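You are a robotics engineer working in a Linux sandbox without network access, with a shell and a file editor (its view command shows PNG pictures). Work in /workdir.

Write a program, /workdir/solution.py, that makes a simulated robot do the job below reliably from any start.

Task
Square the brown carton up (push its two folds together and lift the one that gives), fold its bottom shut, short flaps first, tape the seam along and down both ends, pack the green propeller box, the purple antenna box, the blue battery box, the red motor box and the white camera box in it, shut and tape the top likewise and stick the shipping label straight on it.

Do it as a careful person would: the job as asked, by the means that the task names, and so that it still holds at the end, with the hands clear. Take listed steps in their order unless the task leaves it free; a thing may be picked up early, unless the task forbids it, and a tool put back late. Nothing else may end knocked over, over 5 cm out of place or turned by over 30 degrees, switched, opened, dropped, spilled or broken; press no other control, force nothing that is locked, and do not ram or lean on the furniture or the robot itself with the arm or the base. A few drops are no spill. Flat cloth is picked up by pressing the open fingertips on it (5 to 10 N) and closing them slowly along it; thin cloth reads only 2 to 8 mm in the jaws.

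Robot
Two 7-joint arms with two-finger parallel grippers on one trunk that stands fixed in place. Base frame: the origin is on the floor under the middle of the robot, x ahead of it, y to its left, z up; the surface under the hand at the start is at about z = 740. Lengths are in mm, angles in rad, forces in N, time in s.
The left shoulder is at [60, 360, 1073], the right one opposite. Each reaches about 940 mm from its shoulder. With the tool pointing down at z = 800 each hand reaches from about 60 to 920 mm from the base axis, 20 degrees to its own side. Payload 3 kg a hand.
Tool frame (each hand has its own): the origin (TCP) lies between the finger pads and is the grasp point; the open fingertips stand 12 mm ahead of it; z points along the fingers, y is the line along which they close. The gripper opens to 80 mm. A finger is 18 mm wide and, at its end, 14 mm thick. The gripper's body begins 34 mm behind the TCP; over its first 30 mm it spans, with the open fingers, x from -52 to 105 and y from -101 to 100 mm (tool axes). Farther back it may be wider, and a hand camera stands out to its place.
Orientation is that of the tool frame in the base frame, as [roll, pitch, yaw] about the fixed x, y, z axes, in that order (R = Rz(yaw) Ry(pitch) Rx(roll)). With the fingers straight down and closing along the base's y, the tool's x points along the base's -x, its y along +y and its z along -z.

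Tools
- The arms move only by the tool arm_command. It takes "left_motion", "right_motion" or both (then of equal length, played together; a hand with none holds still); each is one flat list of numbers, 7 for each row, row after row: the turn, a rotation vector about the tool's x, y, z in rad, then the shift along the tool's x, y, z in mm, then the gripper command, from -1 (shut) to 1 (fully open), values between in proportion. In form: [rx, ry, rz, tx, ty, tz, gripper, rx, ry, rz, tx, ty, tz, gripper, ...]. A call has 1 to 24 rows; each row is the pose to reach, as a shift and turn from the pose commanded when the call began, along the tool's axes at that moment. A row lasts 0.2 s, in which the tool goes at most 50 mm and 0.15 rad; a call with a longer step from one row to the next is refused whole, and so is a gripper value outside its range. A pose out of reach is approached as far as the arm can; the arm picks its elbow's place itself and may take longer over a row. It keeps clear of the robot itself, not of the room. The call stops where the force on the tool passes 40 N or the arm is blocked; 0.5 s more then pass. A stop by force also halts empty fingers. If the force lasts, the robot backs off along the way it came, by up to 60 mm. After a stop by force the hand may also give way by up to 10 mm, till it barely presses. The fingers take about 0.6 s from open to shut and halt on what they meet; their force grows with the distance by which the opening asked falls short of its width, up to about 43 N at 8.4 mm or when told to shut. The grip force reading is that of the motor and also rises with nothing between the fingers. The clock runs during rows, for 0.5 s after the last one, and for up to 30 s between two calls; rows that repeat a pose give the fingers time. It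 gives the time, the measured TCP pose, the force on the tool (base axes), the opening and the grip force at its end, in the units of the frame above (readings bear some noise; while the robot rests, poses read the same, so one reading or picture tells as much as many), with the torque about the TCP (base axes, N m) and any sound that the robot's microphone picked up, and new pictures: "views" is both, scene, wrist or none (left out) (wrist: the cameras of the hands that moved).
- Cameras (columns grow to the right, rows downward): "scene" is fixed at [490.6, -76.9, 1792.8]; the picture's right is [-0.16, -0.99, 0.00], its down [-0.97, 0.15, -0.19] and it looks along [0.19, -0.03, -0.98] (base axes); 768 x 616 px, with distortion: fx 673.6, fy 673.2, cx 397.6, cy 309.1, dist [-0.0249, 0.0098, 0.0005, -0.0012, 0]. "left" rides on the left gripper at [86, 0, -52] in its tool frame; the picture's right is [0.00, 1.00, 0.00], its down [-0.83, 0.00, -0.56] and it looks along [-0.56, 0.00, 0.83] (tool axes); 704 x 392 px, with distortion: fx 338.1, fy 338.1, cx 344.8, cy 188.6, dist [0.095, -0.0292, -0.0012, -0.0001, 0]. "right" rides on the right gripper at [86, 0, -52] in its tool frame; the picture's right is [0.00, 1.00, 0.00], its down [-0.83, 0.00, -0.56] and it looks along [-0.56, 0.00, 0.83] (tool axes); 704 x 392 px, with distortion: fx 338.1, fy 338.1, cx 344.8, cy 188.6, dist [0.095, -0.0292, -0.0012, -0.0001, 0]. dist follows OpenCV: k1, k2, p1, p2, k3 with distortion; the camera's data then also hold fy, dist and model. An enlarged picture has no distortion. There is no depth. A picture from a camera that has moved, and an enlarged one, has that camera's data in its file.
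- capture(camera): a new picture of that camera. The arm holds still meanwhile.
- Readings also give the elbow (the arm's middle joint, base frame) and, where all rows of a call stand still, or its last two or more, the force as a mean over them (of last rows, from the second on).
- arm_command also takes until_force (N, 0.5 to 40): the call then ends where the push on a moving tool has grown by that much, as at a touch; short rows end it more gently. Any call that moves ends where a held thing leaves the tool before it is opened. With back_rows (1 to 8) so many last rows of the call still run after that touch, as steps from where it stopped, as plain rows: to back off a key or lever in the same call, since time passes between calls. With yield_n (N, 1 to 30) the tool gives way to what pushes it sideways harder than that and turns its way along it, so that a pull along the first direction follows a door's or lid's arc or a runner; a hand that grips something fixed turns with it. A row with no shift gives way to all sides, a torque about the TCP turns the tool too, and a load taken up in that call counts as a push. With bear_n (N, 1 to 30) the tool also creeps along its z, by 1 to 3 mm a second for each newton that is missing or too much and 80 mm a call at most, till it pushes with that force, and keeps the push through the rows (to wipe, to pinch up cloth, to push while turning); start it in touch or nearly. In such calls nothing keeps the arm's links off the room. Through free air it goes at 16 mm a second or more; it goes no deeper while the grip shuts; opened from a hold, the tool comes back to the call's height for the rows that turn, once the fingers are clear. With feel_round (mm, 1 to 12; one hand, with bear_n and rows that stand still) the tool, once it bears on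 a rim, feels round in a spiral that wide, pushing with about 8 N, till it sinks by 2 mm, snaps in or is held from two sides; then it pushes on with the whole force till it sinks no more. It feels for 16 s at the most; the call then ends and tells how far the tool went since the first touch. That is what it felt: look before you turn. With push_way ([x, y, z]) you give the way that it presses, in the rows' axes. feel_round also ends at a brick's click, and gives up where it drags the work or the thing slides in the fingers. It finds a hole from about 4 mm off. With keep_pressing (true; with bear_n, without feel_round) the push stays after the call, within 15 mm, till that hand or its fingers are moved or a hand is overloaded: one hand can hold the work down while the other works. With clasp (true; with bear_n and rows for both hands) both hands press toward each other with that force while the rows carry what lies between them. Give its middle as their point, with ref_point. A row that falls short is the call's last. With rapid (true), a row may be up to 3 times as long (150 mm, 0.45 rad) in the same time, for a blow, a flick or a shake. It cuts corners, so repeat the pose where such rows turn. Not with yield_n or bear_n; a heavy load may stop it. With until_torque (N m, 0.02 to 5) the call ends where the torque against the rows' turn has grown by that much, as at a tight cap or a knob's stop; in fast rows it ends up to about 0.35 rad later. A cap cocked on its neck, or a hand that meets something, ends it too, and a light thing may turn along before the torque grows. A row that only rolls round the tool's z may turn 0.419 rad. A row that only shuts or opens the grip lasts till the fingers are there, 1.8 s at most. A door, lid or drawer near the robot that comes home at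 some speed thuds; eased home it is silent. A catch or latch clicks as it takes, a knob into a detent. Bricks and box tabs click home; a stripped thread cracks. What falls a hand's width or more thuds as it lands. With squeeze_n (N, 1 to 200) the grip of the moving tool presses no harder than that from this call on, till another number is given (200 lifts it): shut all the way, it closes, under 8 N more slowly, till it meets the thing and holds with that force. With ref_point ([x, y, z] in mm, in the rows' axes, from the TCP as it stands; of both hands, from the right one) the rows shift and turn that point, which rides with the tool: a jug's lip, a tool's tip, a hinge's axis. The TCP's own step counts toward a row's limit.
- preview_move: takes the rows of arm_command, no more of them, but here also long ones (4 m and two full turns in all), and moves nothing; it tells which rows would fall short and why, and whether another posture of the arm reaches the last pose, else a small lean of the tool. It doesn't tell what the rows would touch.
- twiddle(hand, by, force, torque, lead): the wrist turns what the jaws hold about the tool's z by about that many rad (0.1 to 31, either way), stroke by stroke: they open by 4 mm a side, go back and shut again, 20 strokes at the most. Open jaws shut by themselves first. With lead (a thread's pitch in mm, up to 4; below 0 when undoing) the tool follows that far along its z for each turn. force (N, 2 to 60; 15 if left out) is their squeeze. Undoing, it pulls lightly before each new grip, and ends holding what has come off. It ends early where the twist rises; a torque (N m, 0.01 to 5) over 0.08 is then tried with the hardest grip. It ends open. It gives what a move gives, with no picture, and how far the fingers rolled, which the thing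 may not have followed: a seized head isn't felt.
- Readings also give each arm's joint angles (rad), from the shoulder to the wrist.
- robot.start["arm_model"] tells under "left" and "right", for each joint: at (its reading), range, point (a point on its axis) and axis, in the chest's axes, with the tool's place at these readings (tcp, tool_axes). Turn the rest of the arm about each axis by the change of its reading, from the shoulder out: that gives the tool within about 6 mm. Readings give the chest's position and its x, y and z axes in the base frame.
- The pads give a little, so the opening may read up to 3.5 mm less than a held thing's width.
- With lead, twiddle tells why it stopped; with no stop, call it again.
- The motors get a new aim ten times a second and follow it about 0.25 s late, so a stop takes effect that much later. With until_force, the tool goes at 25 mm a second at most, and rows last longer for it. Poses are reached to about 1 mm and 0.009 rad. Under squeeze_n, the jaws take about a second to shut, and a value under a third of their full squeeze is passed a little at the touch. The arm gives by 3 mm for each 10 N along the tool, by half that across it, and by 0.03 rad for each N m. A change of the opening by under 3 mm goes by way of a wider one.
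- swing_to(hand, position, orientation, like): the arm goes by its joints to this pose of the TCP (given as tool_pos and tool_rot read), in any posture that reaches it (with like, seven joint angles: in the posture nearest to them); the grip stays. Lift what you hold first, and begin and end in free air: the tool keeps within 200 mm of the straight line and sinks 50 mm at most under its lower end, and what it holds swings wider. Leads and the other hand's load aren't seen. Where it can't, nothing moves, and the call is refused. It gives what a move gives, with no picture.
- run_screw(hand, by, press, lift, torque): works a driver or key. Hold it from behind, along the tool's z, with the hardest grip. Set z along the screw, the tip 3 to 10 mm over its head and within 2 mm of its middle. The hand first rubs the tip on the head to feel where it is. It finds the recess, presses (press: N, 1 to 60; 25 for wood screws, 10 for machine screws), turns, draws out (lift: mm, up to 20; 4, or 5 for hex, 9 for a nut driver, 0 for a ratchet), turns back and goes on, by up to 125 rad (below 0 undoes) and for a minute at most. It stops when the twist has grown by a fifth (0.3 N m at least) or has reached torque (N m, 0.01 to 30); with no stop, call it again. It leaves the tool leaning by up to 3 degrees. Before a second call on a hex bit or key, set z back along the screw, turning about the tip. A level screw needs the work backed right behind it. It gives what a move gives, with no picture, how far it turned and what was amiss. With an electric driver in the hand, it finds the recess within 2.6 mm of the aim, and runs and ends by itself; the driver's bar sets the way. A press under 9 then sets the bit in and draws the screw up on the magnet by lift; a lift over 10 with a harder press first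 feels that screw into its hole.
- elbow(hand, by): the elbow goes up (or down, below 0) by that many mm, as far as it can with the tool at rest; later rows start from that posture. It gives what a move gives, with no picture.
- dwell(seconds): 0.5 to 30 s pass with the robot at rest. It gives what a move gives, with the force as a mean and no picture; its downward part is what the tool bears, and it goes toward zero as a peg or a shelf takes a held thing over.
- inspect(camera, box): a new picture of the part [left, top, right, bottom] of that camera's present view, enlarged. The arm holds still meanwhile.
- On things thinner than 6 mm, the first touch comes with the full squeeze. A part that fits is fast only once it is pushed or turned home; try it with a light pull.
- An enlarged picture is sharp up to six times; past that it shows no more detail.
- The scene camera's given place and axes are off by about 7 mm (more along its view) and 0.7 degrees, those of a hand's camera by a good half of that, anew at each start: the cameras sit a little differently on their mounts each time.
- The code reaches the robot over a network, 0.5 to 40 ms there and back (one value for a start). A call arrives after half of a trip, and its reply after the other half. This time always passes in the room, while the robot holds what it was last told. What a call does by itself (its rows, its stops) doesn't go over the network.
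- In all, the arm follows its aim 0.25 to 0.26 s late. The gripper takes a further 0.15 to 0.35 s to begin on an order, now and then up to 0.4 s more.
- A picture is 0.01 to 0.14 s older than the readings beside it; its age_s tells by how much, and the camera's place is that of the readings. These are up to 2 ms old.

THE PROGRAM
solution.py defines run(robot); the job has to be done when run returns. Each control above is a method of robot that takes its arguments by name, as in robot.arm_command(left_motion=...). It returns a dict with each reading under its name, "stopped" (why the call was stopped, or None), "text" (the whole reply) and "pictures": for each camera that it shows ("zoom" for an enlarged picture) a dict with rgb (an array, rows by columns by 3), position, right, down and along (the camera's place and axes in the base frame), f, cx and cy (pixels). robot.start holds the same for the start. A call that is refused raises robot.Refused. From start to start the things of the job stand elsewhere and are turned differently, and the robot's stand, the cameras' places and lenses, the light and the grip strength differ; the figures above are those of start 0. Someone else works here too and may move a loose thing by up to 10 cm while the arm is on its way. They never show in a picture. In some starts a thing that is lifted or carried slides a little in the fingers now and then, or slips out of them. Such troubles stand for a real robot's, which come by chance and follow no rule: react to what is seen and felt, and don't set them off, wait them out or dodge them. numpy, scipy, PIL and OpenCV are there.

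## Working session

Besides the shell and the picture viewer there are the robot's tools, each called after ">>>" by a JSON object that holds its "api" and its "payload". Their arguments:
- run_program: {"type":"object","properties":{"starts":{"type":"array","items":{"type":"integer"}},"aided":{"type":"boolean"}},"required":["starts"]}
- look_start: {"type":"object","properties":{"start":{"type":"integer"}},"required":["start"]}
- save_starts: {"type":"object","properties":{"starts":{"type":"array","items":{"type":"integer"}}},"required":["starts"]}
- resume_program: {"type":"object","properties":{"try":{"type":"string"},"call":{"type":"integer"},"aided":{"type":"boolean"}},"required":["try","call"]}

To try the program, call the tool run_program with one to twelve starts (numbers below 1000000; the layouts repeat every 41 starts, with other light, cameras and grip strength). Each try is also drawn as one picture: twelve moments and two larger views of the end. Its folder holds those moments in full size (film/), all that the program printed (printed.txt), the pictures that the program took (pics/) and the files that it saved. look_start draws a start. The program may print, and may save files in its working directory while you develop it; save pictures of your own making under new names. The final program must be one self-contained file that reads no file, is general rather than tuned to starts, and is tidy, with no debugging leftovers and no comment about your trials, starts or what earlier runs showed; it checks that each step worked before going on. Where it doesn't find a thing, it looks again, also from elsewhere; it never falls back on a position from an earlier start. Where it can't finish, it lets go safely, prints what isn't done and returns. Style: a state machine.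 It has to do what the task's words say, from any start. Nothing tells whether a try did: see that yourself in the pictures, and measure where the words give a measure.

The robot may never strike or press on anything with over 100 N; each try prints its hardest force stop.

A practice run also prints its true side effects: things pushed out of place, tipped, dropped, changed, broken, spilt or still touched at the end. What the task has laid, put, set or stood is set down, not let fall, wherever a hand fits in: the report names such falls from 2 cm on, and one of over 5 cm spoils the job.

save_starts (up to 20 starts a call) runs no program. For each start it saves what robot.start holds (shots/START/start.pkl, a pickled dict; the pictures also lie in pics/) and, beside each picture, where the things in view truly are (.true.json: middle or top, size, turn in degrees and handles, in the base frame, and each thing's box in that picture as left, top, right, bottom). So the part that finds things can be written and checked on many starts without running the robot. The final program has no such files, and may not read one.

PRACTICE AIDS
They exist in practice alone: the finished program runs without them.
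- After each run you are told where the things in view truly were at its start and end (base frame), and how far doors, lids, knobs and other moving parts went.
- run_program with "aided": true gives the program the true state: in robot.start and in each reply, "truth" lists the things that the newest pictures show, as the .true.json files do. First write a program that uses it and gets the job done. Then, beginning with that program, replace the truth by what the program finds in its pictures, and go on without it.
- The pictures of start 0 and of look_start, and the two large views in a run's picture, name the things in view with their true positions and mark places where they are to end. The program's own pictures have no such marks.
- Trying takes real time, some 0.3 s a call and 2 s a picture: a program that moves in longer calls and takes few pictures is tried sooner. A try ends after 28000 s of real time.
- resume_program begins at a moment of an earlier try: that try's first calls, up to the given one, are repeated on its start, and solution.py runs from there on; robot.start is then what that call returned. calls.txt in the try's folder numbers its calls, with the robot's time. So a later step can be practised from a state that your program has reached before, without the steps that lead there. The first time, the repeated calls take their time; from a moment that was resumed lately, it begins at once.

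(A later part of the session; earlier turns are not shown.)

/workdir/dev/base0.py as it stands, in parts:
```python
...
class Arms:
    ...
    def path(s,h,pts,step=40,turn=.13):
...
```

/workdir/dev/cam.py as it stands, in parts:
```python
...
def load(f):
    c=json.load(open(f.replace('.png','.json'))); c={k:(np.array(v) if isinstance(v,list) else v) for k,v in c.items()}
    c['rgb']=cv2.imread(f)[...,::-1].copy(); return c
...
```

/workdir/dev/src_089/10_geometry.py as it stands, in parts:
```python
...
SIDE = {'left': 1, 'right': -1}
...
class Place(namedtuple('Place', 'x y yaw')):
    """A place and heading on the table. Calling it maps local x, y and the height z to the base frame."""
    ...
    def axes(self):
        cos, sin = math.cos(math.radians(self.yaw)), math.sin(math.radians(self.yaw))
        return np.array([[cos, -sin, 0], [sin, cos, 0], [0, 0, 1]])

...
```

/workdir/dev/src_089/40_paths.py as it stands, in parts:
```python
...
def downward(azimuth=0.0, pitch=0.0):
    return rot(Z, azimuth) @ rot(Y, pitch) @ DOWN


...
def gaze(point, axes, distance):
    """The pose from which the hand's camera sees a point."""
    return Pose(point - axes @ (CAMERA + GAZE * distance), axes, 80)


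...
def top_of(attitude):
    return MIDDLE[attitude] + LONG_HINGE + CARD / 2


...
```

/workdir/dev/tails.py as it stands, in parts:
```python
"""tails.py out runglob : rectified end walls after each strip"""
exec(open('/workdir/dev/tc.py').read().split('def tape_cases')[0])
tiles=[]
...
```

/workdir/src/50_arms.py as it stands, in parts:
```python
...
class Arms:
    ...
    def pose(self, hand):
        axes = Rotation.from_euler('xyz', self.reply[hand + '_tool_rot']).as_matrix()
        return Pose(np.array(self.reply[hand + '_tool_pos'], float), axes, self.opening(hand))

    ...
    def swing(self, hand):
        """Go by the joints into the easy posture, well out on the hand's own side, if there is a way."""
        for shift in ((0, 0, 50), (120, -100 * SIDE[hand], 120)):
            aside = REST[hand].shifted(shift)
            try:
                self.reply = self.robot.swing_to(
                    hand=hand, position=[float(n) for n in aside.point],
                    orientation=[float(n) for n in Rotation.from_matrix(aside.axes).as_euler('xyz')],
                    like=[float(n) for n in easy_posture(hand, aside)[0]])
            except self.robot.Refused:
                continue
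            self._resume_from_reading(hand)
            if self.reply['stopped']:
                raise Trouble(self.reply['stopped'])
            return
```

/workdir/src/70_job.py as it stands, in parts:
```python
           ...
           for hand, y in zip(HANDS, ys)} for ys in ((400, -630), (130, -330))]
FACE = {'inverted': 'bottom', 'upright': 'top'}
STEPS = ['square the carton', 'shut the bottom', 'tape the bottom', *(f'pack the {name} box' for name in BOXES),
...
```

>>> {"api": "run_program", "payload": {"starts": [357,361,354,336,348,362,4242,7001,15015,88889,424249,987686]}}

```text
start 357: the program ran to its end; ended at 880 s after 470 calls; force stops 0; side effects: none; picture: runs/093_start357/film.png
truly, at the start (base frame, mm): brown carton middle [675.0, -130.0, 742.0], turned -112.0 degrees; green propeller box middle [680.0, 115.0, 752.0], turned 106.0 degrees; brown carton inside top [634.0, -113.0, 818.0], turned -112.0 degrees; purple antenna box middle [701.0, 188.0, 753.0], turned -104.0 degrees; blue battery box middle [560.0, 65.0, 756.0], turned 62.0 degrees; red motor box middle [682.0, 35.0, 757.0], turned 131.0 degrees; white camera box middle [555.0, 158.0, 756.0], turned -100.0 degrees; shipping label middle [872.0, 139.0, 815.0], turned -97.0 degrees; brown carton back wall middle [620.0, -269.0, 751.0], turned to 178.0 degrees (shut 90.0, open 0.0); brown carton back bottom flap middle [537.0, -236.0, 751.0], turned to 0.0 degrees (shut 90.0, open 0.0); brown carton back top flap middle [703.0, -302.0, 751.0], turned to 0.0 degrees (shut 90.0, open 0.0); brown carton front bottom flap middle [593.0, -97.0, 742.0], turned to 0.0 degrees (shut 90.0, open 0.0); brown carton left wall middle [687.0, -102.0, 748.0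], turned to 2.0 degrees (shut 90.0, open 0.0); brown carton left bottom flap middle [608.0, -71.0, 748.0], turned to 0.0 degrees (shut 90.0, open 0.0); brown carton front top flap middle [758.0, -163.0, 742.0], turned to 0.0 degrees (shut 90.0, open 0.0); brown carton left top flap middle [766.0, -133.0, 748.0], turned to 0.0 degrees (shut 90.0, open 0.0)
truly, at the end (base frame, mm): brown carton middle [516.0, -88.0, 792.0], turned 31.0 degrees; shipping label middle [547.0, -121.0, 845.0], turned -59.0 degrees; folded orange t-shirt middle [785.0, 403.0, 792.0], turned -90.0 degrees; folded orange t-shirt middle [785.0, 398.0, 771.0], turned -89.0 degrees
truly, parts that move: brown carton back wall turns from 90 (shut) to 0 (open) degrees: 178 at the start, 78.8 to 178 on the way, 92.6 at the end; brown carton back bottom flap turns from 90 (shut) to 0 (open) degrees: 0 at the start, 0 to 90.4 on the way, 90 at the end; brown carton back top flap turns from 90 (shut) to 0 (open) degrees: 0 at the start, -87.9 to 90.4 on the way, 89.7 at the end; brown carton front bottom flap turns from 90 (shut) to 0 (open) degrees: 0 at the start, 0 to 90.4 on the way, 90 at the end; brown carton left wall turns from 90 (shut) to 0 (open) degrees: 2 at the start, 2 to 101.2 on the way, 87.4 at the end; brown carton left bottom flap turns from 90 (shut) to 0 (open) degrees: 0 at the start, 0 to 172 on the way, 89.7 at the end; brown carton front top flap turns from 90 (shut) to 0 (open) degrees: 0 at the start, -85.9 to 90.1 on the way, 90 at the end; brown carton left top flap turns from 90 (shut) to 0 (open) degrees: 0 at the start, 0 to 92.2 on the way, 89.7 at the end
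The job is done.

start 361: the program ran to its end; ended at 902 s after 497 calls; force stops 0; side effects: none; picture: runs/093_start361/film.png
truly, at the start (base frame, mm): brown carton middle [602.0, -234.0, 742.0], turned -158.0 degrees; green propeller box middle [635.0, 177.0, 752.0], turned 89.0 degrees; brown carton inside top [586.0, -193.0, 818.0], turned -158.0 degrees; purple antenna box middle [480.0, 182.0, 753.0], turned 94.0 degrees; blue battery box middle [591.0, 31.0, 756.0], turned -100.0 degrees; red motor box middle [473.0, 22.0, 757.0], turned -66.0 degrees; white camera box middle [453.0, 106.0, 756.0], turned 144.0 degrees; shipping label middle [773.0, 105.0, 815.0], turned -105.0 degrees; folded orange t-shirt middle [635.0, 353.0, 792.0], turned -90.0 degrees; folded orange t-shirt middle [635.0, 348.0, 771.0], turned -89.0 degrees; folded orange t-shirt middle [635.0, 353.0, 750.0], turned -91.0 degrees; brown carton back bottom flap middle [430.0, -207.0, 751.0], turned to 0.0 degrees (shut 90.0, open 0.0); brown carton back wall middle [463.0, -290.0, 751.0], turned to 178.0 degrees (shut 90.0, open 0.0); brown carton left bottom flap middle [599.0, -144.0, 748.0], turned to 0.0 degrees (shut 90.0, open 0.0); brown carton front bottom flap middle [569.0, -152.0, 742.0], turned to 0.0 degrees (shut 90.0, open 0.0); brown carton left wall middle [630.0, -223.0, 748.0], turned to 2.0 degrees (shut 90.0, open 0.0)
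truly, at the end (base frame, mm): brown carton middle [482.0, -149.0, 792.0], turned 29.0 degrees; shipping label middle [503.0, -183.0, 845.0], turned -60.0 degrees; folded orange t-shirt middle [635.0, 353.0, 792.0], turned -90.0 degrees; folded orange t-shirt middle [635.0, 348.0, 771.0], turned -89.0 degrees; folded orange t-shirt middle [635.0, 353.0, 750.0], turned -91.0 degrees; brown carton back top flap middle [544.0, -247.0, 843.0], turned to 89.8 degrees (shut 90.0, open 0.0); brown carton left top flap middle [461.0, -247.0, 839.0], turned to 89.7 degrees (shut 90.0, open 0.0); brown carton back wall middle [562.0, -280.0, 792.0], turned to 92.6 degrees (shut 90.0, open 0.0)
truly, parts that move: brown carton back bottom flap turns from 90 (shut) to 0 (open) degrees: 0 at the start, 0 to 90.4 on the way, 90 at the end; brown carton back wall turns from 90 (shut) to 0 (open) degrees: 178 at the start, 75.3 to 178 on the way, 92.6 at the end; brown carton left bottom flap turns from 90 (shut) to 0 (open) degrees: 0 at the start, 0 to 172 on the way, 89.7 at the end; brown carton front bottom flap turns from 90 (shut) to 0 (open) degrees: 0 at the start, 0 to 90.4 on the way, 90 at the end; brown carton left wall turns from 90 (shut) to 0 (open) degrees: 2 at the start, 2 to 104.7 on the way, 87.4 at the end; brown carton back top flap turns from 90 (shut) to 0 (open) degrees: 0 at the start, -88.2 to 90.1 on the way, 89.8 at the end; brown carton right top flap turns from 90 (shut) to 0 (open) degrees: -0 at the start, -0 to 89.8 on the way, 89.7 at the end; brown carton front top flap turns from 90 (shut) to 0 (open) degrees: 0 at the start, -86.4 to 90.1 on the way, 90.1 at the end
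The job is done.

start 354: the program ran to its end; ended at 882 s after 484 calls; force stops 0; side effects: none; picture: runs/093_start354/film.png
truly, at the start (base frame, mm): brown carton middle [562.0, -200.0, 742.0], turned -103.0 degrees; green propeller box middle [597.0, 97.0, 752.0], turned -101.0 degrees; brown carton inside top [519.0, -190.0, 818.0], turned -103.0 degrees; purple antenna box middle [679.0, 179.0, 753.0], turned 105.0 degrees; blue battery box middle [623.0, -10.0, 756.0], turned -147.0 degrees; red motor box middle [476.0, 39.0, 757.0], turned 124.0 degrees; white camera box middle [474.0, 144.0, 756.0], turned -16.0 degrees; shipping label middle [794.0, 99.0, 815.0], turned -115.0 degrees; brown carton left wall middle [569.0, -171.0, 748.0], turned to 2.0 degrees (shut 90.0, open 0.0); brown carton back wall middle [529.0, -346.0, 751.0], turned to 178.0 degrees (shut 90.0, open 0.0); brown carton left bottom flap middle [486.0, -152.0, 748.0], turned to 0.0 degrees (shut 90.0, open 0.0); brown carton front bottom flap middle [476.0, -180.0, 742.0], turned to 0.0 degrees (shut 90.0, open 0.0); brown carton back bottom flap middle [442.0, -326.0, 751.0], turned to 0.0 degrees (shut 90.0, open 0.0); brown carton left top flap middle [652.0, -190.0, 748.0], turned to 0.0 degrees (shut 90.0, open 0.0); brown carton front top flap middle [649.0, -220.0, 742.0], turned to 0.0 degrees (shut 90.0, open 0.0); brown carton back top flap middle [615.0, -366.0, 751.0], turned to 0.0 degrees (shut 90.0, open 0.0)
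truly, at the end (base frame, mm): brown carton middle [488.0, -137.0, 792.0], turned 29.0 degrees; shipping label middle [515.0, -166.0, 845.0], turned -61.0 degrees; folded orange t-shirt middle [635.0, 353.0, 792.0], turned -90.0 degrees; folded orange t-shirt middle [635.0, 348.0, 771.0], turned -89.0 degrees; folded orange t-shirt middle [635.0, 354.0, 750.0], turned -91.0 degrees; brown carton back top flap middle [550.0, -235.0, 843.0], turned to 89.7 degrees (shut 90.0, open 0.0); brown carton left top flap middle [467.0, -234.0, 839.0], turned to 89.7 degrees (shut 90.0, open 0.0)
truly, parts that move: brown carton left wall turns from 90 (shut) to 0 (open) degrees: 2 at the start, 2 to 105.6 on the way, 87.4 at the end; brown carton back wall turns from 90 (shut) to 0 (open) degrees: 178 at the start, 74.4 to 178 on the way, 92.6 at the end; brown carton left bottom flap turns from 90 (shut) to 0 (open) degrees: 0 at the start, 0 to 172 on the way, 89.7 at the end; brown carton front bottom flap turns from 90 (shut) to 0 (open) degrees: 0 at the start, 0 to 90.4 on the way, 90 at the end; brown carton back bottom flap turns from 90 (shut) to 0 (open) degrees: 0 at the start, 0 to 90.4 on the way, 90 at the end; brown carton left top flap turns from 90 (shut) to 0 (open) degrees: 0 at the start, 0 to 91.3 on the way, 89.7 at the end; brown carton front top flap turns from 90 (shut) to 0 (open) degrees: 0 at the start, -89.1 to 90.2 on the way, 90.1 at the end; brown carton back top flap turns from 90 (shut) to 0 (open) degrees: 0 at the start, -88.3 to 90.3 on the way, 89.7 at the end
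clear: stopped in row 14 (left hand): the held thing left the tool; the commanded pose is now the measured one
The job is done.

start 336: the program ran to its end; ended at 924 s after 488 calls; force stops 0; side effects: none; picture: runs/093_start336/film.png
truly, at the start (base frame, mm): brown carton middle [539.0, -196.0, 742.0], turned -179.0 degrees; green propeller box middle [651.0, -9.0, 752.0], turned 68.0 degrees; brown carton inside top [539.0, -151.0, 818.0], turned -179.0 degrees; purple antenna box middle [594.0, 162.0, 753.0], turned 94.0 degrees; blue battery box middle [531.0, 5.0, 756.0], turned -15.0 degrees; red motor box middle [428.0, -15.0, 757.0], turned 173.0 degrees; white camera box middle [484.0, 111.0, 756.0], turned -163.0 degrees; shipping label middle [767.0, 87.0, 815.0], turned -95.0 degrees; brown carton left top flap middle [570.0, -280.0, 748.0], turned to 0.0 degrees (shut 90.0, open 0.0); brown carton left wall middle [569.0, -195.0, 748.0], turned to 2.0 degrees (shut 90.0, open 0.0); brown carton front top flap middle [540.0, -285.0, 742.0], turned to 0.0 degrees (shut 90.0, open 0.0); folded orange t-shirt middle [635.0, 353.0, 792.0], turned -90.0 degrees; brown carton left bottom flap middle [568.0, -110.0, 748.0], turned to 0.0 degrees (shut 90.0, open 0.0); folded orange t-shirt middle [635.0, 348.0, 771.0], turned -89.0 degrees; carton leaflet middle [893.0, -215.0, 873.0], turned -95.0 degrees; brown carton front bottom flap middle [538.0, -107.0, 742.0], turned to 0.0 degrees (shut 90.0, open 0.0)
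truly, at the end (base frame, mm): brown carton middle [473.0, -159.0, 792.0], turned 30.0 degrees; shipping label middle [491.0, -193.0, 845.0], turned -60.0 degrees; folded orange t-shirt middle [635.0, 353.0, 792.0], turned -90.0 degrees; folded orange t-shirt middle [635.0, 348.0, 771.0], turned -89.0 degrees; folded orange t-shirt middle [635.0, 354.0, 750.0], turned -91.0 degrees; brown carton back top flap middle [536.0, -256.0, 843.0], turned to 89.7 degrees (shut 90.0, open 0.0); brown carton left top flap middle [454.0, -257.0, 839.0], turned to 89.7 degrees (shut 90.0, open 0.0); brown carton back wall middle [555.0, -289.0, 792.0], turned to 92.6 degrees (shut 90.0, open 0.0); brown carton left wall middle [421.0, -278.0, 792.0], turned to 87.4 degrees (shut 90.0, open 0.0)
truly, parts that move: brown carton left top flap turns from 90 (shut) to 0 (open) degrees: 0 at the start, 0 to 90 on the way, 89.7 at the end; brown carton left wall turns from 90 (shut) to 0 (open) degrees: 2 at the start, 2 to 102.4 on the way, 87.4 at the end; brown carton front top flap turns from 90 (shut) to 0 (open) degrees: 0 at the start, -87.4 to 90.1 on the way, 90 at the end; brown carton left bottom flap turns from 90 (shut) to 0 (open) degrees: 0 at the start, 0 to 172 on the way, 89.7 at the end; brown carton front bottom flap turns from 90 (shut) to 0 (open) degrees: 0 at the start, 0 to 90.5 on the way, 90 at the end; brown carton back top flap turns from 90 (shut) to 0 (open) degrees: 0 at the start, -84.6 to 90.1 on the way, 89.7 at the end; brown carton right top flap turns from 90 (shut) to 0 (open) degrees: -0 at the start, -0 to 90.3 on the way, 89.7 at the end; brown carton back wall turns from 90 (shut) to 0 (open) degrees: 178 at the start, 77.6 to 178 on the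 way, 92.6 at the end
The job is done.

start 348: the program ran to its end; ended at 948 s after 515 calls; force stops 0; side effects: none; picture: runs/093_start348/film.png
truly, at the start (base frame, mm): brown carton middle [690.0, -152.0, 742.0], turned -92.0 degrees; green propeller box middle [804.0, 122.0, 752.0], turned -178.0 degrees; brown carton inside top [646.0, -150.0, 818.0], turned -92.0 degrees; purple antenna box middle [680.0, 89.0, 753.0], turned -83.0 degrees; blue battery box middle [771.0, 11.0, 756.0], turned -92.0 degrees; red motor box middle [563.0, 6.0, 757.0], turned 91.0 degrees; white camera box middle [669.0, 180.0, 756.0], turned 171.0 degrees; shipping label middle [873.0, 104.0, 815.0], turned -83.0 degrees; brown carton back bottom flap middle [595.0, -298.0, 751.0], turned to 0.0 degrees (shut 90.0, open 0.0); brown carton front bottom flap middle [601.0, -148.0, 742.0], turned to 0.0 degrees (shut 90.0, open 0.0); brown carton left bottom flap middle [606.0, -118.0, 748.0], turned to 0.0 degrees (shut 90.0, open 0.0); brown carton back wall middle [684.0, -301.0, 751.0], turned to 178.0 degrees (shut 90.0, open 0.0); brown carton left wall middle [691.0, -122.0, 748.0], turned to 2.0 degrees (shut 90.0, open 0.0); folded orange t-shirt middle [785.0, 353.0, 792.0], turned -90.0 degrees; folded orange t-shirt middle [785.0, 348.0, 771.0], turned -89.0 degrees; folded orange t-shirt middle [785.0, 354.0, 750.0], turned -91.0 degrees
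truly, at the end (base frame, mm): brown carton middle [508.0, -97.0, 792.0], turned 28.0 degrees; shipping label middle [530.0, -130.0, 845.0], turned -63.0 degrees; folded orange t-shirt middle [785.0, 353.0, 792.0], turned -90.0 degrees; red tape gun middle [757.0, -500.0, 769.0], turned 3.0 degrees
truly, parts that move: brown carton back bottom flap turns from 90 (shut) to 0 (open) degrees: 0 at the start, -0.1 to 90.5 on the way, 90 at the end; brown carton front bottom flap turns from 90 (shut) to 0 (open) degrees: 0 at the start, 0 to 90.5 on the way, 90 at the end; brown carton left bottom flap turns from 90 (shut) to 0 (open) degrees: 0 at the start, 0 to 172 on the way, 89.7 at the end; brown carton back wall turns from 90 (shut) to 0 (open) degrees: 178 at the start, 74.7 to 178 on the way, 92.6 at the end; brown carton left wall turns from 90 (shut) to 0 (open) degrees: 2 at the start, 2 to 105.3 on the way, 87.4 at the end; brown carton right bottom flap turns from 90 (shut) to 0 (open) degrees: -0 at the start, -0 to 172 on the way, 89.7 at the end; brown carton right wall turns from 90 (shut) to 0 (open) degrees: 2 at the start, 2 to 105.3 on the way, 87.4 at the end; brown carton back top flap turns from 90 (shut) to 0 (open) degrees: 0 at the start, -88.5 to 90.3 on the way, 89.8 at the end
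The job is done.

start 362: the program ran to its end; ended at 934 s after 497 calls; force stops 0; side effects: green propeller box was let fall 2 cm into its place; picture: runs/093_start362/film.png
truly, at the start (base frame, mm): brown carton middle [682.0, -221.0, 742.0], turned -146.0 degrees; green propeller box middle [548.0, 125.0, 752.0], turned -108.0 degrees; brown carton inside top [656.0, -185.0, 818.0], turned -146.0 degrees; purple antenna box middle [724.0, 96.0, 753.0], turned -107.0 degrees; blue battery box middle [560.0, -34.0, 756.0], turned -15.0 degrees; red motor box middle [746.0, -33.0, 757.0], turned 90.0 degrees; white camera box middle [667.0, -3.0, 756.0], turned -94.0 degrees; shipping label middle [848.0, 24.0, 815.0], turned -70.0 degrees; brown carton back wall middle [558.0, -306.0, 751.0], turned to 178.0 degrees (shut 90.0, open 0.0); brown carton back top flap middle [608.0, -379.0, 751.0], turned to 0.0 degrees (shut 90.0, open 0.0); brown carton back bottom flap middle [508.0, -233.0, 751.0], turned to 0.0 degrees (shut 90.0, open 0.0); brown carton right bottom flap middle [485.0, -253.0, 744.0], turned to -0.0 degrees (shut 90.0, open 0.0); brown carton front top flap middle [732.0, -295.0, 742.0], turned to 0.0 degrees (shut 90.0, open 0.0); brown carton left wall middle [707.0, -204.0, 748.0], turned to 2.0 degrees (shut 90.0, open 0.0); brown carton front bottom flap middle [631.0, -148.0, 742.0], turned to 0.0 degrees (shut 90.0, open 0.0); folded orange t-shirt middle [735.0, 303.0, 792.0], turned -90.0 degrees
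truly, at the end (base frame, mm): brown carton middle [509.0, -125.0, 792.0], turned 28.0 degrees; shipping label middle [528.0, -160.0, 845.0], turned -62.0 degrees; folded orange t-shirt middle [735.0, 303.0, 792.0], turned -90.0 degrees; red tape gun middle [754.0, -607.0, 769.0], turned 3.0 degrees; brown carton left top flap middle [487.0, -223.0, 839.0], turned to 89.7 degrees (shut 90.0, open 0.0); brown carton back top flap middle [569.0, -224.0, 843.0], turned to 89.7 degrees (shut 90.0, open 0.0)
truly, parts that move: brown carton back wall turns from 90 (shut) to 0 (open) degrees: 178 at the start, 73.8 to 178 on the way, 92.6 at the end; brown carton back top flap turns from 90 (shut) to 0 (open) degrees: 0 at the start, -89.4 to 90.3 on the way, 89.7 at the end; brown carton back bottom flap turns from 90 (shut) to 0 (open) degrees: 0 at the start, -0.5 to 90.4 on the way, 90 at the end; brown carton right bottom flap turns from 90 (shut) to 0 (open) degrees: -0 at the start, -0 to 172 on the way, 89.7 at the end; brown carton front top flap turns from 90 (shut) to 0 (open) degrees: 0 at the start, -85.5 to 90.1 on the way, 90 at the end; brown carton left wall turns from 90 (shut) to 0 (open) degrees: 2 at the start, 2 to 106.2 on the way, 87.4 at the end; brown carton front bottom flap turns from 90 (shut) to 0 (open) degrees: 0 at the start, 0 to 90.4 on the way, 90 at the end; brown carton right wall turns from 90 (shut) to 0 (open) degrees: 2 at the start, 2 to 106.2 on the way, 87.4 at the end
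clear: something is in the way of the fingers
The job is done.

start 4242: the program ran to its end; ended at 944 s after 518 calls; force stops 0; side effects: purple antenna box was let fall 2 cm into its place; picture: runs/093_start4242/film.png
truly, at the start (base frame, mm): brown carton middle [576.0, -207.0, 742.0], turned -66.0 degrees; green propeller box middle [616.0, 9.0, 752.0], turned -25.0 degrees; brown carton inside top [536.0, -225.0, 818.0], turned -66.0 degrees; purple antenna box middle [683.0, 130.0, 753.0], turned -109.0 degrees; blue battery box middle [740.0, -18.0, 756.0], turned -12.0 degrees; red motor box middle [481.0, -16.0, 757.0], turned -159.0 degrees; white camera box middle [583.0, 123.0, 756.0], turned 114.0 degrees; shipping label middle [815.0, 2.0, 815.0], turned -87.0 degrees; folded orange t-shirt middle [685.0, 303.0, 792.0], turned -90.0 degrees; brown carton front bottom flap middle [495.0, -243.0, 742.0], turned to 0.0 degrees (shut 90.0, open 0.0); brown carton left bottom flap middle [487.0, -214.0, 748.0], turned to 0.0 degrees (shut 90.0, open 0.0); folded orange t-shirt middle [685.0, 298.0, 771.0], turned -89.0 degrees; brown carton back bottom flap middle [556.0, -380.0, 751.0], turned to 0.0 degrees (shut 90.0, open 0.0); brown carton left wall middle [564.0, -180.0, 748.0], turned to 2.0 degrees (shut 90.0, open 0.0); brown carton back wall middle [637.0, -344.0, 751.0], turned to 178.0 degrees (shut 90.0, open 0.0); brown carton left top flap middle [642.0, -145.0, 748.0], turned to 0.0 degrees (shut 90.0, open 0.0)
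truly, at the end (base frame, mm): brown carton middle [506.0, -124.0, 792.0], turned 28.0 degrees; shipping label middle [529.0, -156.0, 845.0], turned -62.0 degrees; red tape gun middle [652.0, -534.0, 769.0], turned -1.0 degrees; folded orange t-shirt middle [685.0, 303.0, 792.0], turned -90.0 degrees; folded orange t-shirt middle [685.0, 298.0, 771.0], turned -89.0 degrees; folded orange t-shirt middle [685.0, 304.0, 750.0], turned -91.0 degrees; brown carton left top flap middle [484.0, -221.0, 839.0], turned to 89.8 degrees (shut 90.0, open 0.0); brown carton back top flap middle [567.0, -223.0, 843.0], turned to 89.7 degrees (shut 90.0, open 0.0)
truly, parts that move: brown carton front bottom flap turns from 90 (shut) to 0 (open) degrees: 0 at the start, 0 to 90.4 on the way, 90 at the end; brown carton left bottom flap turns from 90 (shut) to 0 (open) degrees: 0 at the start, 0 to 172 on the way, 89.7 at the end; brown carton back bottom flap turns from 90 (shut) to 0 (open) degrees: 0 at the start, -0.2 to 90.4 on the way, 90 at the end; brown carton left wall turns from 90 (shut) to 0 (open) degrees: 2 at the start, 2 to 103.9 on the way, 87.4 at the end; brown carton back wall turns from 90 (shut) to 0 (open) degrees: 178 at the start, 76.1 to 178 on the way, 92.6 at the end; brown carton left top flap turns from 90 (shut) to 0 (open) degrees: 0 at the start, 0 to 89.8 on the way, 89.8 at the end; brown carton right bottom flap turns from 90 (shut) to 0 (open) degrees: -0 at the start, -0 to 172 on the way, 89.7 at the end; brown carton right wall turns from 90 (shut) to 0 (open) degrees: 2 at the start, 2 to 103.9 on the way, 87.4 at the end
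clear: stopped in row 5 (left hand): the held thing left the tool; the commanded pose is now the measured one
The job is done.

start 7001: the program ran to its end; ended at 893 s after 502 calls; force stops 0; side effects: green propeller box was let fall 2 cm into its place; picture: runs/093_start7001/film.png
truly, at the start (base frame, mm): brown carton middle [672.0, -116.0, 742.0], turned -85.0 degrees; green propeller box middle [709.0, 157.0, 752.0], turned -63.0 degrees; brown carton inside top [628.0, -120.0, 818.0], turned -85.0 degrees; purple antenna box middle [578.0, 215.0, 753.0], turned -142.0 degrees; blue battery box middle [656.0, 60.0, 756.0], turned -13.0 degrees; red motor box middle [482.0, 29.0, 757.0], turned -170.0 degrees; white camera box middle [587.0, 89.0, 756.0], turned -160.0 degrees; shipping label middle [843.0, 139.0, 815.0], turned -84.0 degrees; brown carton back bottom flap middle [598.0, -274.0, 751.0], turned to 0.0 degrees (shut 90.0, open 0.0); brown carton back wall middle [686.0, -265.0, 751.0], turned to 178.0 degrees (shut 90.0, open 0.0); brown carton front bottom flap middle [584.0, -124.0, 742.0], turned to 0.0 degrees (shut 90.0, open 0.0); brown carton left bottom flap middle [585.0, -94.0, 748.0], turned to 0.0 degrees (shut 90.0, open 0.0); brown carton left wall middle [670.0, -86.0, 748.0], turned to 2.0 degrees (shut 90.0, open 0.0); brown carton back top flap middle [775.0, -257.0, 751.0], turned to 0.0 degrees (shut 90.0, open 0.0); brown carton front top flap middle [761.0, -108.0, 742.0], turned to 0.0 degrees (shut 90.0, open 0.0); brown carton left top flap middle [754.0, -78.0, 748.0], turned to 0.0 degrees (shut 90.0, open 0.0)
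truly, at the end (base frame, mm): brown carton middle [525.0, -87.0, 792.0], turned 25.0 degrees; shipping label middle [544.0, -119.0, 845.0], turned -65.0 degrees; folded orange t-shirt middle [685.0, 403.0, 792.0], turned -90.0 degrees; folded orange t-shirt middle [685.0, 398.0, 771.0], turned -89.0 degrees; red tape gun middle [691.0, -500.0, 769.0], turned 11.0 degrees
truly, parts that move: brown carton back bottom flap turns from 90 (shut) to 0 (open) degrees: 0 at the start, -0.1 to 90.4 on the way, 90 at the end; brown carton back wall turns from 90 (shut) to 0 (open) degrees: 178 at the start, 77.4 to 178 on the way, 92.6 at the end; brown carton front bottom flap turns from 90 (shut) to 0 (open) degrees: 0 at the start, 0 to 90.4 on the way, 90 at the end; brown carton left bottom flap turns from 90 (shut) to 0 (open) degrees: 0 at the start, 0 to 172 on the way, 89.7 at the end; brown carton left wall turns from 90 (shut) to 0 (open) degrees: 2 at the start, 2 to 102.6 on the way, 87.4 at the end; brown carton back top flap turns from 90 (shut) to 0 (open) degrees: 0 at the start, -87.2 to 90.3 on the way, 89.7 at the end; brown carton front top flap turns from 90 (shut) to 0 (open) degrees: 0 at the start, -89.5 to 90.3 on the way, 90 at the end; brown carton left top flap turns from 90 (shut) to 0 (open) degrees: 0 at the start, 0 to 90.7 on the way, 89.7 at the end
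clear: something is in the way of the fingers
The job is done.

start 15015: the program ran to its end; ended at 929 s after 503 calls; force stops 0; side effects: purple antenna box was let fall 2 cm into its place; picture: runs/093_start15015/film.png
truly, at the start (base frame, mm): brown carton middle [713.0, -180.0, 742.0], turned -83.0 degrees; green propeller box middle [527.0, -60.0, 752.0], turned 106.0 degrees; brown carton inside top [669.0, -185.0, 818.0], turned -83.0 degrees; purple antenna box middle [641.0, 121.0, 753.0], turned -100.0 degrees; blue battery box middle [685.0, -21.0, 756.0], turned -94.0 degrees; red motor box middle [622.0, 43.0, 757.0], turned -76.0 degrees; white camera box middle [540.0, 78.0, 756.0], turned -10.0 degrees; shipping label middle [801.0, 53.0, 815.0], turned -88.0 degrees; folded orange t-shirt middle [685.0, 303.0, 792.0], turned -90.0 degrees; folded orange t-shirt middle [685.0, 298.0, 771.0], turned -89.0 degrees; folded orange t-shirt middle [685.0, 303.0, 750.0], turned -91.0 degrees; brown carton front bottom flap middle [625.0, -190.0, 742.0], turned to 0.0 degrees (shut 90.0, open 0.0); brown carton left bottom flap middle [625.0, -160.0, 748.0], turned to 0.0 degrees (shut 90.0, open 0.0); brown carton back bottom flap middle [642.0, -339.0, 751.0], turned to 0.0 degrees (shut 90.0, open 0.0); label feeder middle [834.0, 54.0, 777.0], turned -88.0 degrees; brown carton right bottom flap middle [649.0, -368.0, 744.0], turned to -0.0 degrees (shut 90.0, open 0.0)
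truly, at the end (base frame, mm): brown carton middle [512.0, -103.0, 792.0], turned 29.0 degrees; shipping label middle [535.0, -135.0, 845.0], turned -61.0 degrees; red tape gun middle [681.0, -588.0, 769.0], turned 2.0 degrees; folded orange t-shirt middle [685.0, 303.0, 792.0], turned -90.0 degrees; folded orange t-shirt middle [685.0, 298.0, 771.0], turned -89.0 degrees; folded orange t-shirt middle [685.0, 303.0, 750.0], turned -91.0 degrees
truly, parts that move: brown carton front bottom flap turns from 90 (shut) to 0 (open) degrees: 0 at the start, 0 to 90.4 on the way, 90 at the end; brown carton left bottom flap turns from 90 (shut) to 0 (open) degrees: 0 at the start, 0 to 172 on the way, 89.7 at the end; brown carton back bottom flap turns from 90 (shut) to 0 (open) degrees: 0 at the start, -0.6 to 90.4 on the way, 90 at the end; brown carton right bottom flap turns from 90 (shut) to 0 (open) degrees: -0 at the start, -0 to 172 on the way, 89.7 at the end; brown carton back wall turns from 90 (shut) to 0 (open) degrees: 178 at the start, 77 to 178 on the way, 92.6 at the end; brown carton right wall turns from 90 (shut) to 0 (open) degrees: 2 at the start, 2 to 103 on the way, 87.4 at the end; brown carton left wall turns from 90 (shut) to 0 (open) degrees: 2 at the start, 2 to 103 on the way, 87.4 at the end; brown carton left top flap turns from 90 (shut) to 0 (open) degrees: 0 at the start, 0 to 90.2 on the way, 89.7 at the end
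The job is done.

start 88889: the program ran to its end; ended at 1126 s after 605 calls; force stops 0; side effects: green propeller box was let fall 2 cm into its place; picture: runs/093_start88889/film.png
truly, at the start (base frame, mm): brown carton middle [740.0, -273.0, 742.0], turned -98.0 degrees; green propeller box middle [738.0, -28.0, 752.0], turned -83.0 degrees; brown carton inside top [696.0, -267.0, 818.0], turned -98.0 degrees; purple antenna box middle [760.0, 58.0, 753.0], turned 87.0 degrees; blue battery box middle [705.0, -115.0, 756.0], turned -105.0 degrees; red motor box middle [645.0, -4.0, 757.0], turned 93.0 degrees; white camera box middle [583.0, -108.0, 756.0], turned -114.0 degrees; shipping label middle [837.0, -41.0, 815.0], turned -93.0 degrees; brown carton back bottom flap middle [632.0, -409.0, 751.0], turned to 0.0 degrees (shut 90.0, open 0.0); brown carton back wall middle [720.0, -421.0, 751.0], turned to 178.0 degrees (shut 90.0, open 0.0); brown carton front bottom flap middle [652.0, -261.0, 742.0], turned to 0.0 degrees (shut 90.0, open 0.0); brown carton left bottom flap middle [660.0, -231.0, 748.0], turned to 0.0 degrees (shut 90.0, open 0.0); brown carton left wall middle [744.0, -243.0, 748.0], turned to 2.0 degrees (shut 90.0, open 0.0); folded orange t-shirt middle [735.0, 253.0, 792.0], turned -90.0 degrees; brown carton back top flap middle [808.0, -433.0, 751.0], turned to 0.0 degrees (shut 90.0, open 0.0); folded orange t-shirt middle [735.0, 248.0, 771.0], turned -89.0 degrees
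truly, at the end (base frame, mm): brown carton middle [527.0, -113.0, 792.0], turned 25.0 degrees; shipping label middle [549.0, -146.0, 845.0], turned -65.0 degrees; red tape gun middle [735.0, -588.0, 769.0], turned -15.0 degrees
truly, parts that move: brown carton back bottom flap turns from 90 (shut) to 0 (open) degrees: 0 at the start, 0 to 90.4 on the way, 90 at the end; brown carton back wall turns from 90 (shut) to 0 (open) degrees: 178 at the start, 74.3 to 178 on the way, 92.6 at the end; brown carton front bottom flap turns from 90 (shut) to 0 (open) degrees: 0 at the start, 0 to 90.4 on the way, 90 at the end; brown carton left bottom flap turns from 90 (shut) to 0 (open) degrees: 0 at the start, 0 to 172 on the way, 89.7 at the end; brown carton left wall turns from 90 (shut) to 0 (open) degrees: 2 at the start, 2 to 105.7 on the way, 87.4 at the end; brown carton back top flap turns from 90 (shut) to 0 (open) degrees: 0 at the start, -86.3 to 90.3 on the way, 89.8 at the end; brown carton right bottom flap turns from 90 (shut) to 0 (open) degrees: -0 at the start, -0 to 172 on the way, 89.7 at the end; brown carton right wall turns from 90 (shut) to 0 (open) degrees: 2 at the start, 2 to 105.7 on the way, 87.4 at the end
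clear: something is in the way of the fingers
take_gun: stopped in row 14 (right hand): the held thing left the tool; the commanded pose is now the measured one
The job is done.

start 424249: the program ran to its end; ended at 1090 s after 592 calls; force stops 0; side effects: green propeller box was let fall 2 cm into its place; picture: runs/093_start424249/film.png
truly, at the start (base frame, mm): brown carton middle [555.0, -149.0, 742.0], turned -48.0 degrees; green propeller box middle [492.0, 54.0, 752.0], turned -16.0 degrees; brown carton inside top [522.0, -179.0, 818.0], turned -48.0 degrees; purple antenna box middle [607.0, 144.0, 753.0], turned -126.0 degrees; blue battery box middle [661.0, 44.0, 756.0], turned 28.0 degrees; red motor box middle [792.0, -2.0, 757.0], turned 172.0 degrees; white camera box middle [468.0, 191.0, 756.0], turned -151.0 degrees; shipping label middle [752.0, 138.0, 815.0], turned -93.0 degrees; brown carton back wall middle [654.0, -261.0, 751.0], turned to 178.0 degrees (shut 90.0, open 0.0); brown carton back bottom flap middle [588.0, -320.0, 751.0], turned to 0.0 degrees (shut 90.0, open 0.0); brown carton front bottom flap middle [488.0, -208.0, 742.0], turned to 0.0 degrees (shut 90.0, open 0.0); brown carton left wall middle [535.0, -127.0, 748.0], turned to 2.0 degrees (shut 90.0, open 0.0); brown carton left bottom flap middle [471.0, -183.0, 748.0], turned to 0.0 degrees (shut 90.0, open 0.0); brown carton back top flap middle [721.0, -202.0, 751.0], turned to 0.0 degrees (shut 90.0, open 0.0); brown carton front top flap middle [621.0, -90.0, 742.0], turned to 0.0 degrees (shut 90.0, open 0.0); brown carton left top flap middle [598.0, -70.0, 748.0], turned to 0.0 degrees (shut 90.0, open 0.0)
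truly, at the end (base frame, mm): brown carton middle [512.0, -14.0, 792.0], turned 30.0 degrees; shipping label middle [532.0, -46.0, 845.0], turned -60.0 degrees; folded orange t-shirt middle [685.0, 403.0, 792.0], turned -90.0 degrees; folded orange t-shirt middle [685.0, 398.0, 771.0], turned -89.0 degrees; folded orange t-shirt middle [685.0, 404.0, 750.0], turned -91.0 degrees; red tape gun middle [699.0, -498.0, 769.0], turned 1.0 degrees
truly, parts that move: brown carton back wall turns from 90 (shut) to 0 (open) degrees: 178 at the start, 77.5 to 178 on the way, 92.6 at the end; brown carton back bottom flap turns from 90 (shut) to 0 (open) degrees: 0 at the start, -0.3 to 90.4 on the way, 90 at the end; brown carton front bottom flap turns from 90 (shut) to 0 (open) degrees: 0 at the start, 0 to 90.4 on the way, 90 at the end; brown carton left wall turns from 90 (shut) to 0 (open) degrees: 2 at the start, 2 to 102.5 on the way, 87.4 at the end; brown carton left bottom flap turns from 90 (shut) to 0 (open) degrees: 0 at the start, 0 to 172 on the way, 89.7 at the end; brown carton back top flap turns from 90 (shut) to 0 (open) degrees: 0 at the start, -87 to 90.3 on the way, 89.7 at the end; brown carton front top flap turns from 90 (shut) to 0 (open) degrees: 0 at the start, -86.5 to 90.1 on the way, 90.1 at the end; brown carton left top flap turns from 90 (shut) to 0 (open) degrees: 0 at the start, 0 to 91.4 on the way, 89.8 at the end
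take_gun: stopped in row 10 (right hand): the held thing left the tool; the commanded pose is now the measured one
pack: stopped in row 12 (left hand): the held thing left the tool; the commanded pose is now the measured one
The job is done.

start 987686: the program ran to its end; ended at 1026 s after 575 calls; force stops 0; side effects: none; picture: runs/093_start987686/film.png
truly, at the start (base frame, mm): brown carton middle [644.0, -162.0, 742.0], turned -88.0 degrees; green propeller box middle [648.0, 47.0, 752.0], turned -76.0 degrees; brown carton inside top [599.0, -164.0, 818.0], turned -88.0 degrees; purple antenna box middle [533.0, 85.0, 753.0], turned -13.0 degrees; blue battery box middle [654.0, 171.0, 756.0], turned -142.0 degrees; red motor box middle [533.0, -17.0, 757.0], turned -173.0 degrees; white camera box middle [462.0, 56.0, 756.0], turned 119.0 degrees; shipping label middle [790.0, 50.0, 815.0], turned -74.0 degrees; brown carton back bottom flap middle [560.0, -315.0, 751.0], turned to 0.0 degrees (shut 90.0, open 0.0); folded orange t-shirt middle [635.0, 353.0, 792.0], turned -90.0 degrees; brown carton front bottom flap middle [555.0, -166.0, 742.0], turned to 0.0 degrees (shut 90.0, open 0.0); brown carton back wall middle [649.0, -312.0, 751.0], turned to 178.0 degrees (shut 90.0, open 0.0); brown carton left bottom flap middle [558.0, -135.0, 748.0], turned to 0.0 degrees (shut 90.0, open 0.0); folded orange t-shirt middle [635.0, 348.0, 771.0], turned -89.0 degrees; folded orange t-shirt middle [635.0, 354.0, 750.0], turned -91.0 degrees; red tape gun middle [616.0, -487.0, 769.0], turned 4.0 degrees
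truly, at the end (base frame, mm): brown carton middle [497.0, -126.0, 792.0], turned 31.0 degrees; shipping label middle [517.0, -161.0, 845.0], turned -59.0 degrees; folded orange t-shirt middle [635.0, 353.0, 792.0], turned -90.0 degrees; red tape gun middle [623.0, -487.0, 769.0], turned 3.0 degrees; folded orange t-shirt middle [635.0, 348.0, 771.0], turned -89.0 degrees; folded orange t-shirt middle [635.0, 354.0, 750.0], turned -91.0 degrees; brown carton left top flap middle [480.0, -224.0, 839.0], turned to 89.9 degrees (shut 90.0, open 0.0); brown carton back top flap middle [562.0, -221.0, 843.0], turned to 90.0 degrees (shut 90.0, open 0.0)
truly, parts that move: brown carton back bottom flap turns from 90 (shut) to 0 (open) degrees: 0 at the start, -0.4 to 90.4 on the way, 90 at the end; brown carton front bottom flap turns from 90 (shut) to 0 (open) degrees: 0 at the start, 0 to 90.4 on the way, 90 at the end; brown carton back wall turns from 90 (shut) to 0 (open) degrees: 178 at the start, 74.7 to 178 on the way, 92.6 at the end; brown carton left bottom flap turns from 90 (shut) to 0 (open) degrees: 0 at the start, 0 to 172 on the way, 89.7 at the end; brown carton right bottom flap turns from 90 (shut) to 0 (open) degrees: -0 at the start, -0 to 172 on the way, 89.7 at the end; brown carton back top flap turns from 90 (shut) to 0 (open) degrees: 0 at the start, -87.2 to 90.3 on the way, 90 at the end; brown carton left wall turns from 90 (shut) to 0 (open) degrees: 2 at the start, 2 to 105.3 on the way, 87.4 at the end; brown carton left top flap turns from 90 (shut) to 0 (open) degrees: 0 at the start, 0 to 90.4 on the way, 89.9 at the end
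clear: stopped in row 2 (left hand): the held thing left the tool; the commanded pose is now the measured one
pack: stopped in row 3 (left hand): the held thing left the tool; the commanded pose is now the measured one
The job is done.
```

```bash
cd /workdir && cp solution.py dev/solution_093.py && rm -rf dev/src_093 && cp -r src dev/src_093; cmp solution.py runs/093_start357/solution.py && echo same; ls runs/093_start357/film; cat dev/mk.py; python dev/mk.py /tmp/a.png 4 0.6 runs/093*/film/11_*
```

```text
same
00_0s.png
01_41s.png
02_65s.png
03_109s.png
04_143s.png
05_208s.png
06_261s.png
07_375s.png
08_473s.png
09_654s.png
10_765s.png
11_880s.png
import sys,cv2,numpy as np
# usage: mk.py out cols scale files...
out,cols,sc=sys.argv[1],int(sys.argv[2]),float(sys.argv[3])
ims=[cv2.imread(f) for f in sys.argv[4:]]
H=max(i.shape[0] for i in ims);W=max(i.shape[1] for i in ims)
ims2=[]
for i,f in zip(ims,sys.argv[4:]):
    j=np.zeros((H,W,3),np.uint8);j[:i.shape[0],:i.shape[1]]=i
    cv2.putText(j,f.split('/')[-1][:-4],(5,22),0,.7,(0,255,255),2);ims2.append(j)
while len(ims2)%cols: ims2.append(np.zeros((H,W,3),np.uint8))
m=np.vstack([np.hstack(ims2[k:k+cols]) for k in range(0,len(ims2),cols)])
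cv2.imwrite(out,cv2.resize(m,None,fx=sc,fy=sc,interpolation=cv2.INTER_AREA))
```

View /tmp/a.png

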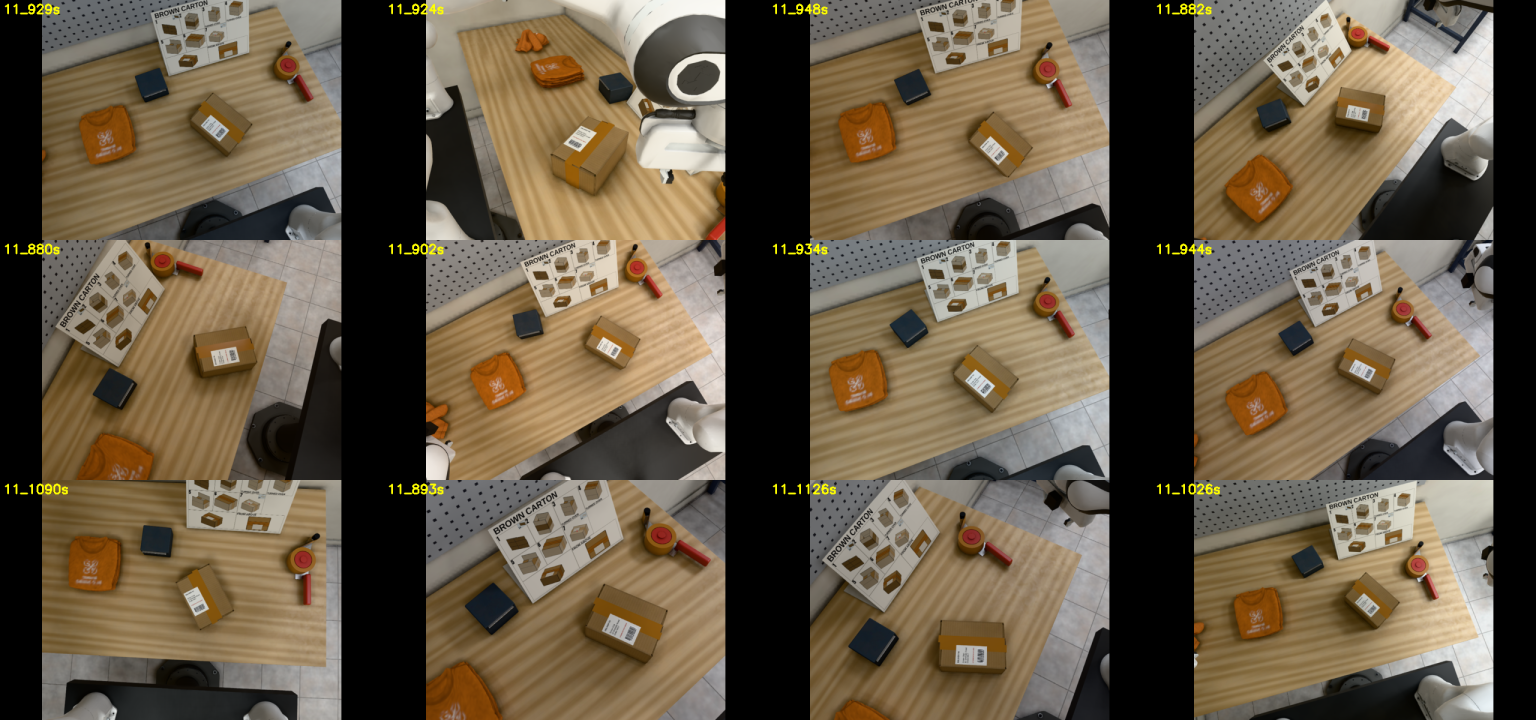

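```bash
cd /workdir && cat > dev/fin.py <<'EOF'
import sys,glob,json,cv2,numpy as np
sys.path.insert(0,'/workdir/dev')
import importlib.util
sp=importlib.util.spec_from_file_location('s','/workdir/dev/solution_093.py'); s=importlib.util.module_from_spec(sp); sp.loader.exec_module(s)
def cam(pose):
    return pose.point+pose.axes@[86,0,-52], pose.axes@np.array([-.56,0,.83])
rows=[]
for d in sorted(glob.glob('/workdir/runs/%s_*'%sys.argv[1])):
    P=[(f,json.load(open(f))) for f in sorted(glob.glob(d+'/pics/*.json'))]
    def pick(hand,pose):
        p,a=cam(pose)
        c=[f for f,j in P if hand in f.split('/')[-1] and abs(j['position'][2]-p[2])<14 and np.dot(j['along'],a)>.985]
        return cv2.imread(c[-1][:-4]+'png') if c else np.zeros((392,704,3),np.uint8)
    pl=s.Place(540,-120,28); ims=[pick('left',s.gaze(pl(z=s.TABLE+20),s.downward(28,22),330))[40:330,200:490]]
    for att in ('inverted','upright'):
        for h in s.HANDS:
            ims.append(pick(h,s.gaze(pl(70*s.SIDE[h],0,s.top_of(att)-20),s.downward(28-90*s.SIDE[h]-45,-25),290))[40:330,200:490])
    im=cv2.resize(np.hstack(ims),None,fx=.62,fy=.62,interpolation=cv2.INTER_AREA); cv2.putText(im,d.split('start')[-1],(3,16),0,.55,(0,255,255),2); rows.append(np.pad(im,((1,1),(4,4),(0,0))))
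cv2.imwrite('/tmp/b.png',np.vstack([np.hstack(rows[i:i+2]) for i in range(0,len(rows),2)]))
EOF
python dev/fin.py 093
```

```text
(no output)
```

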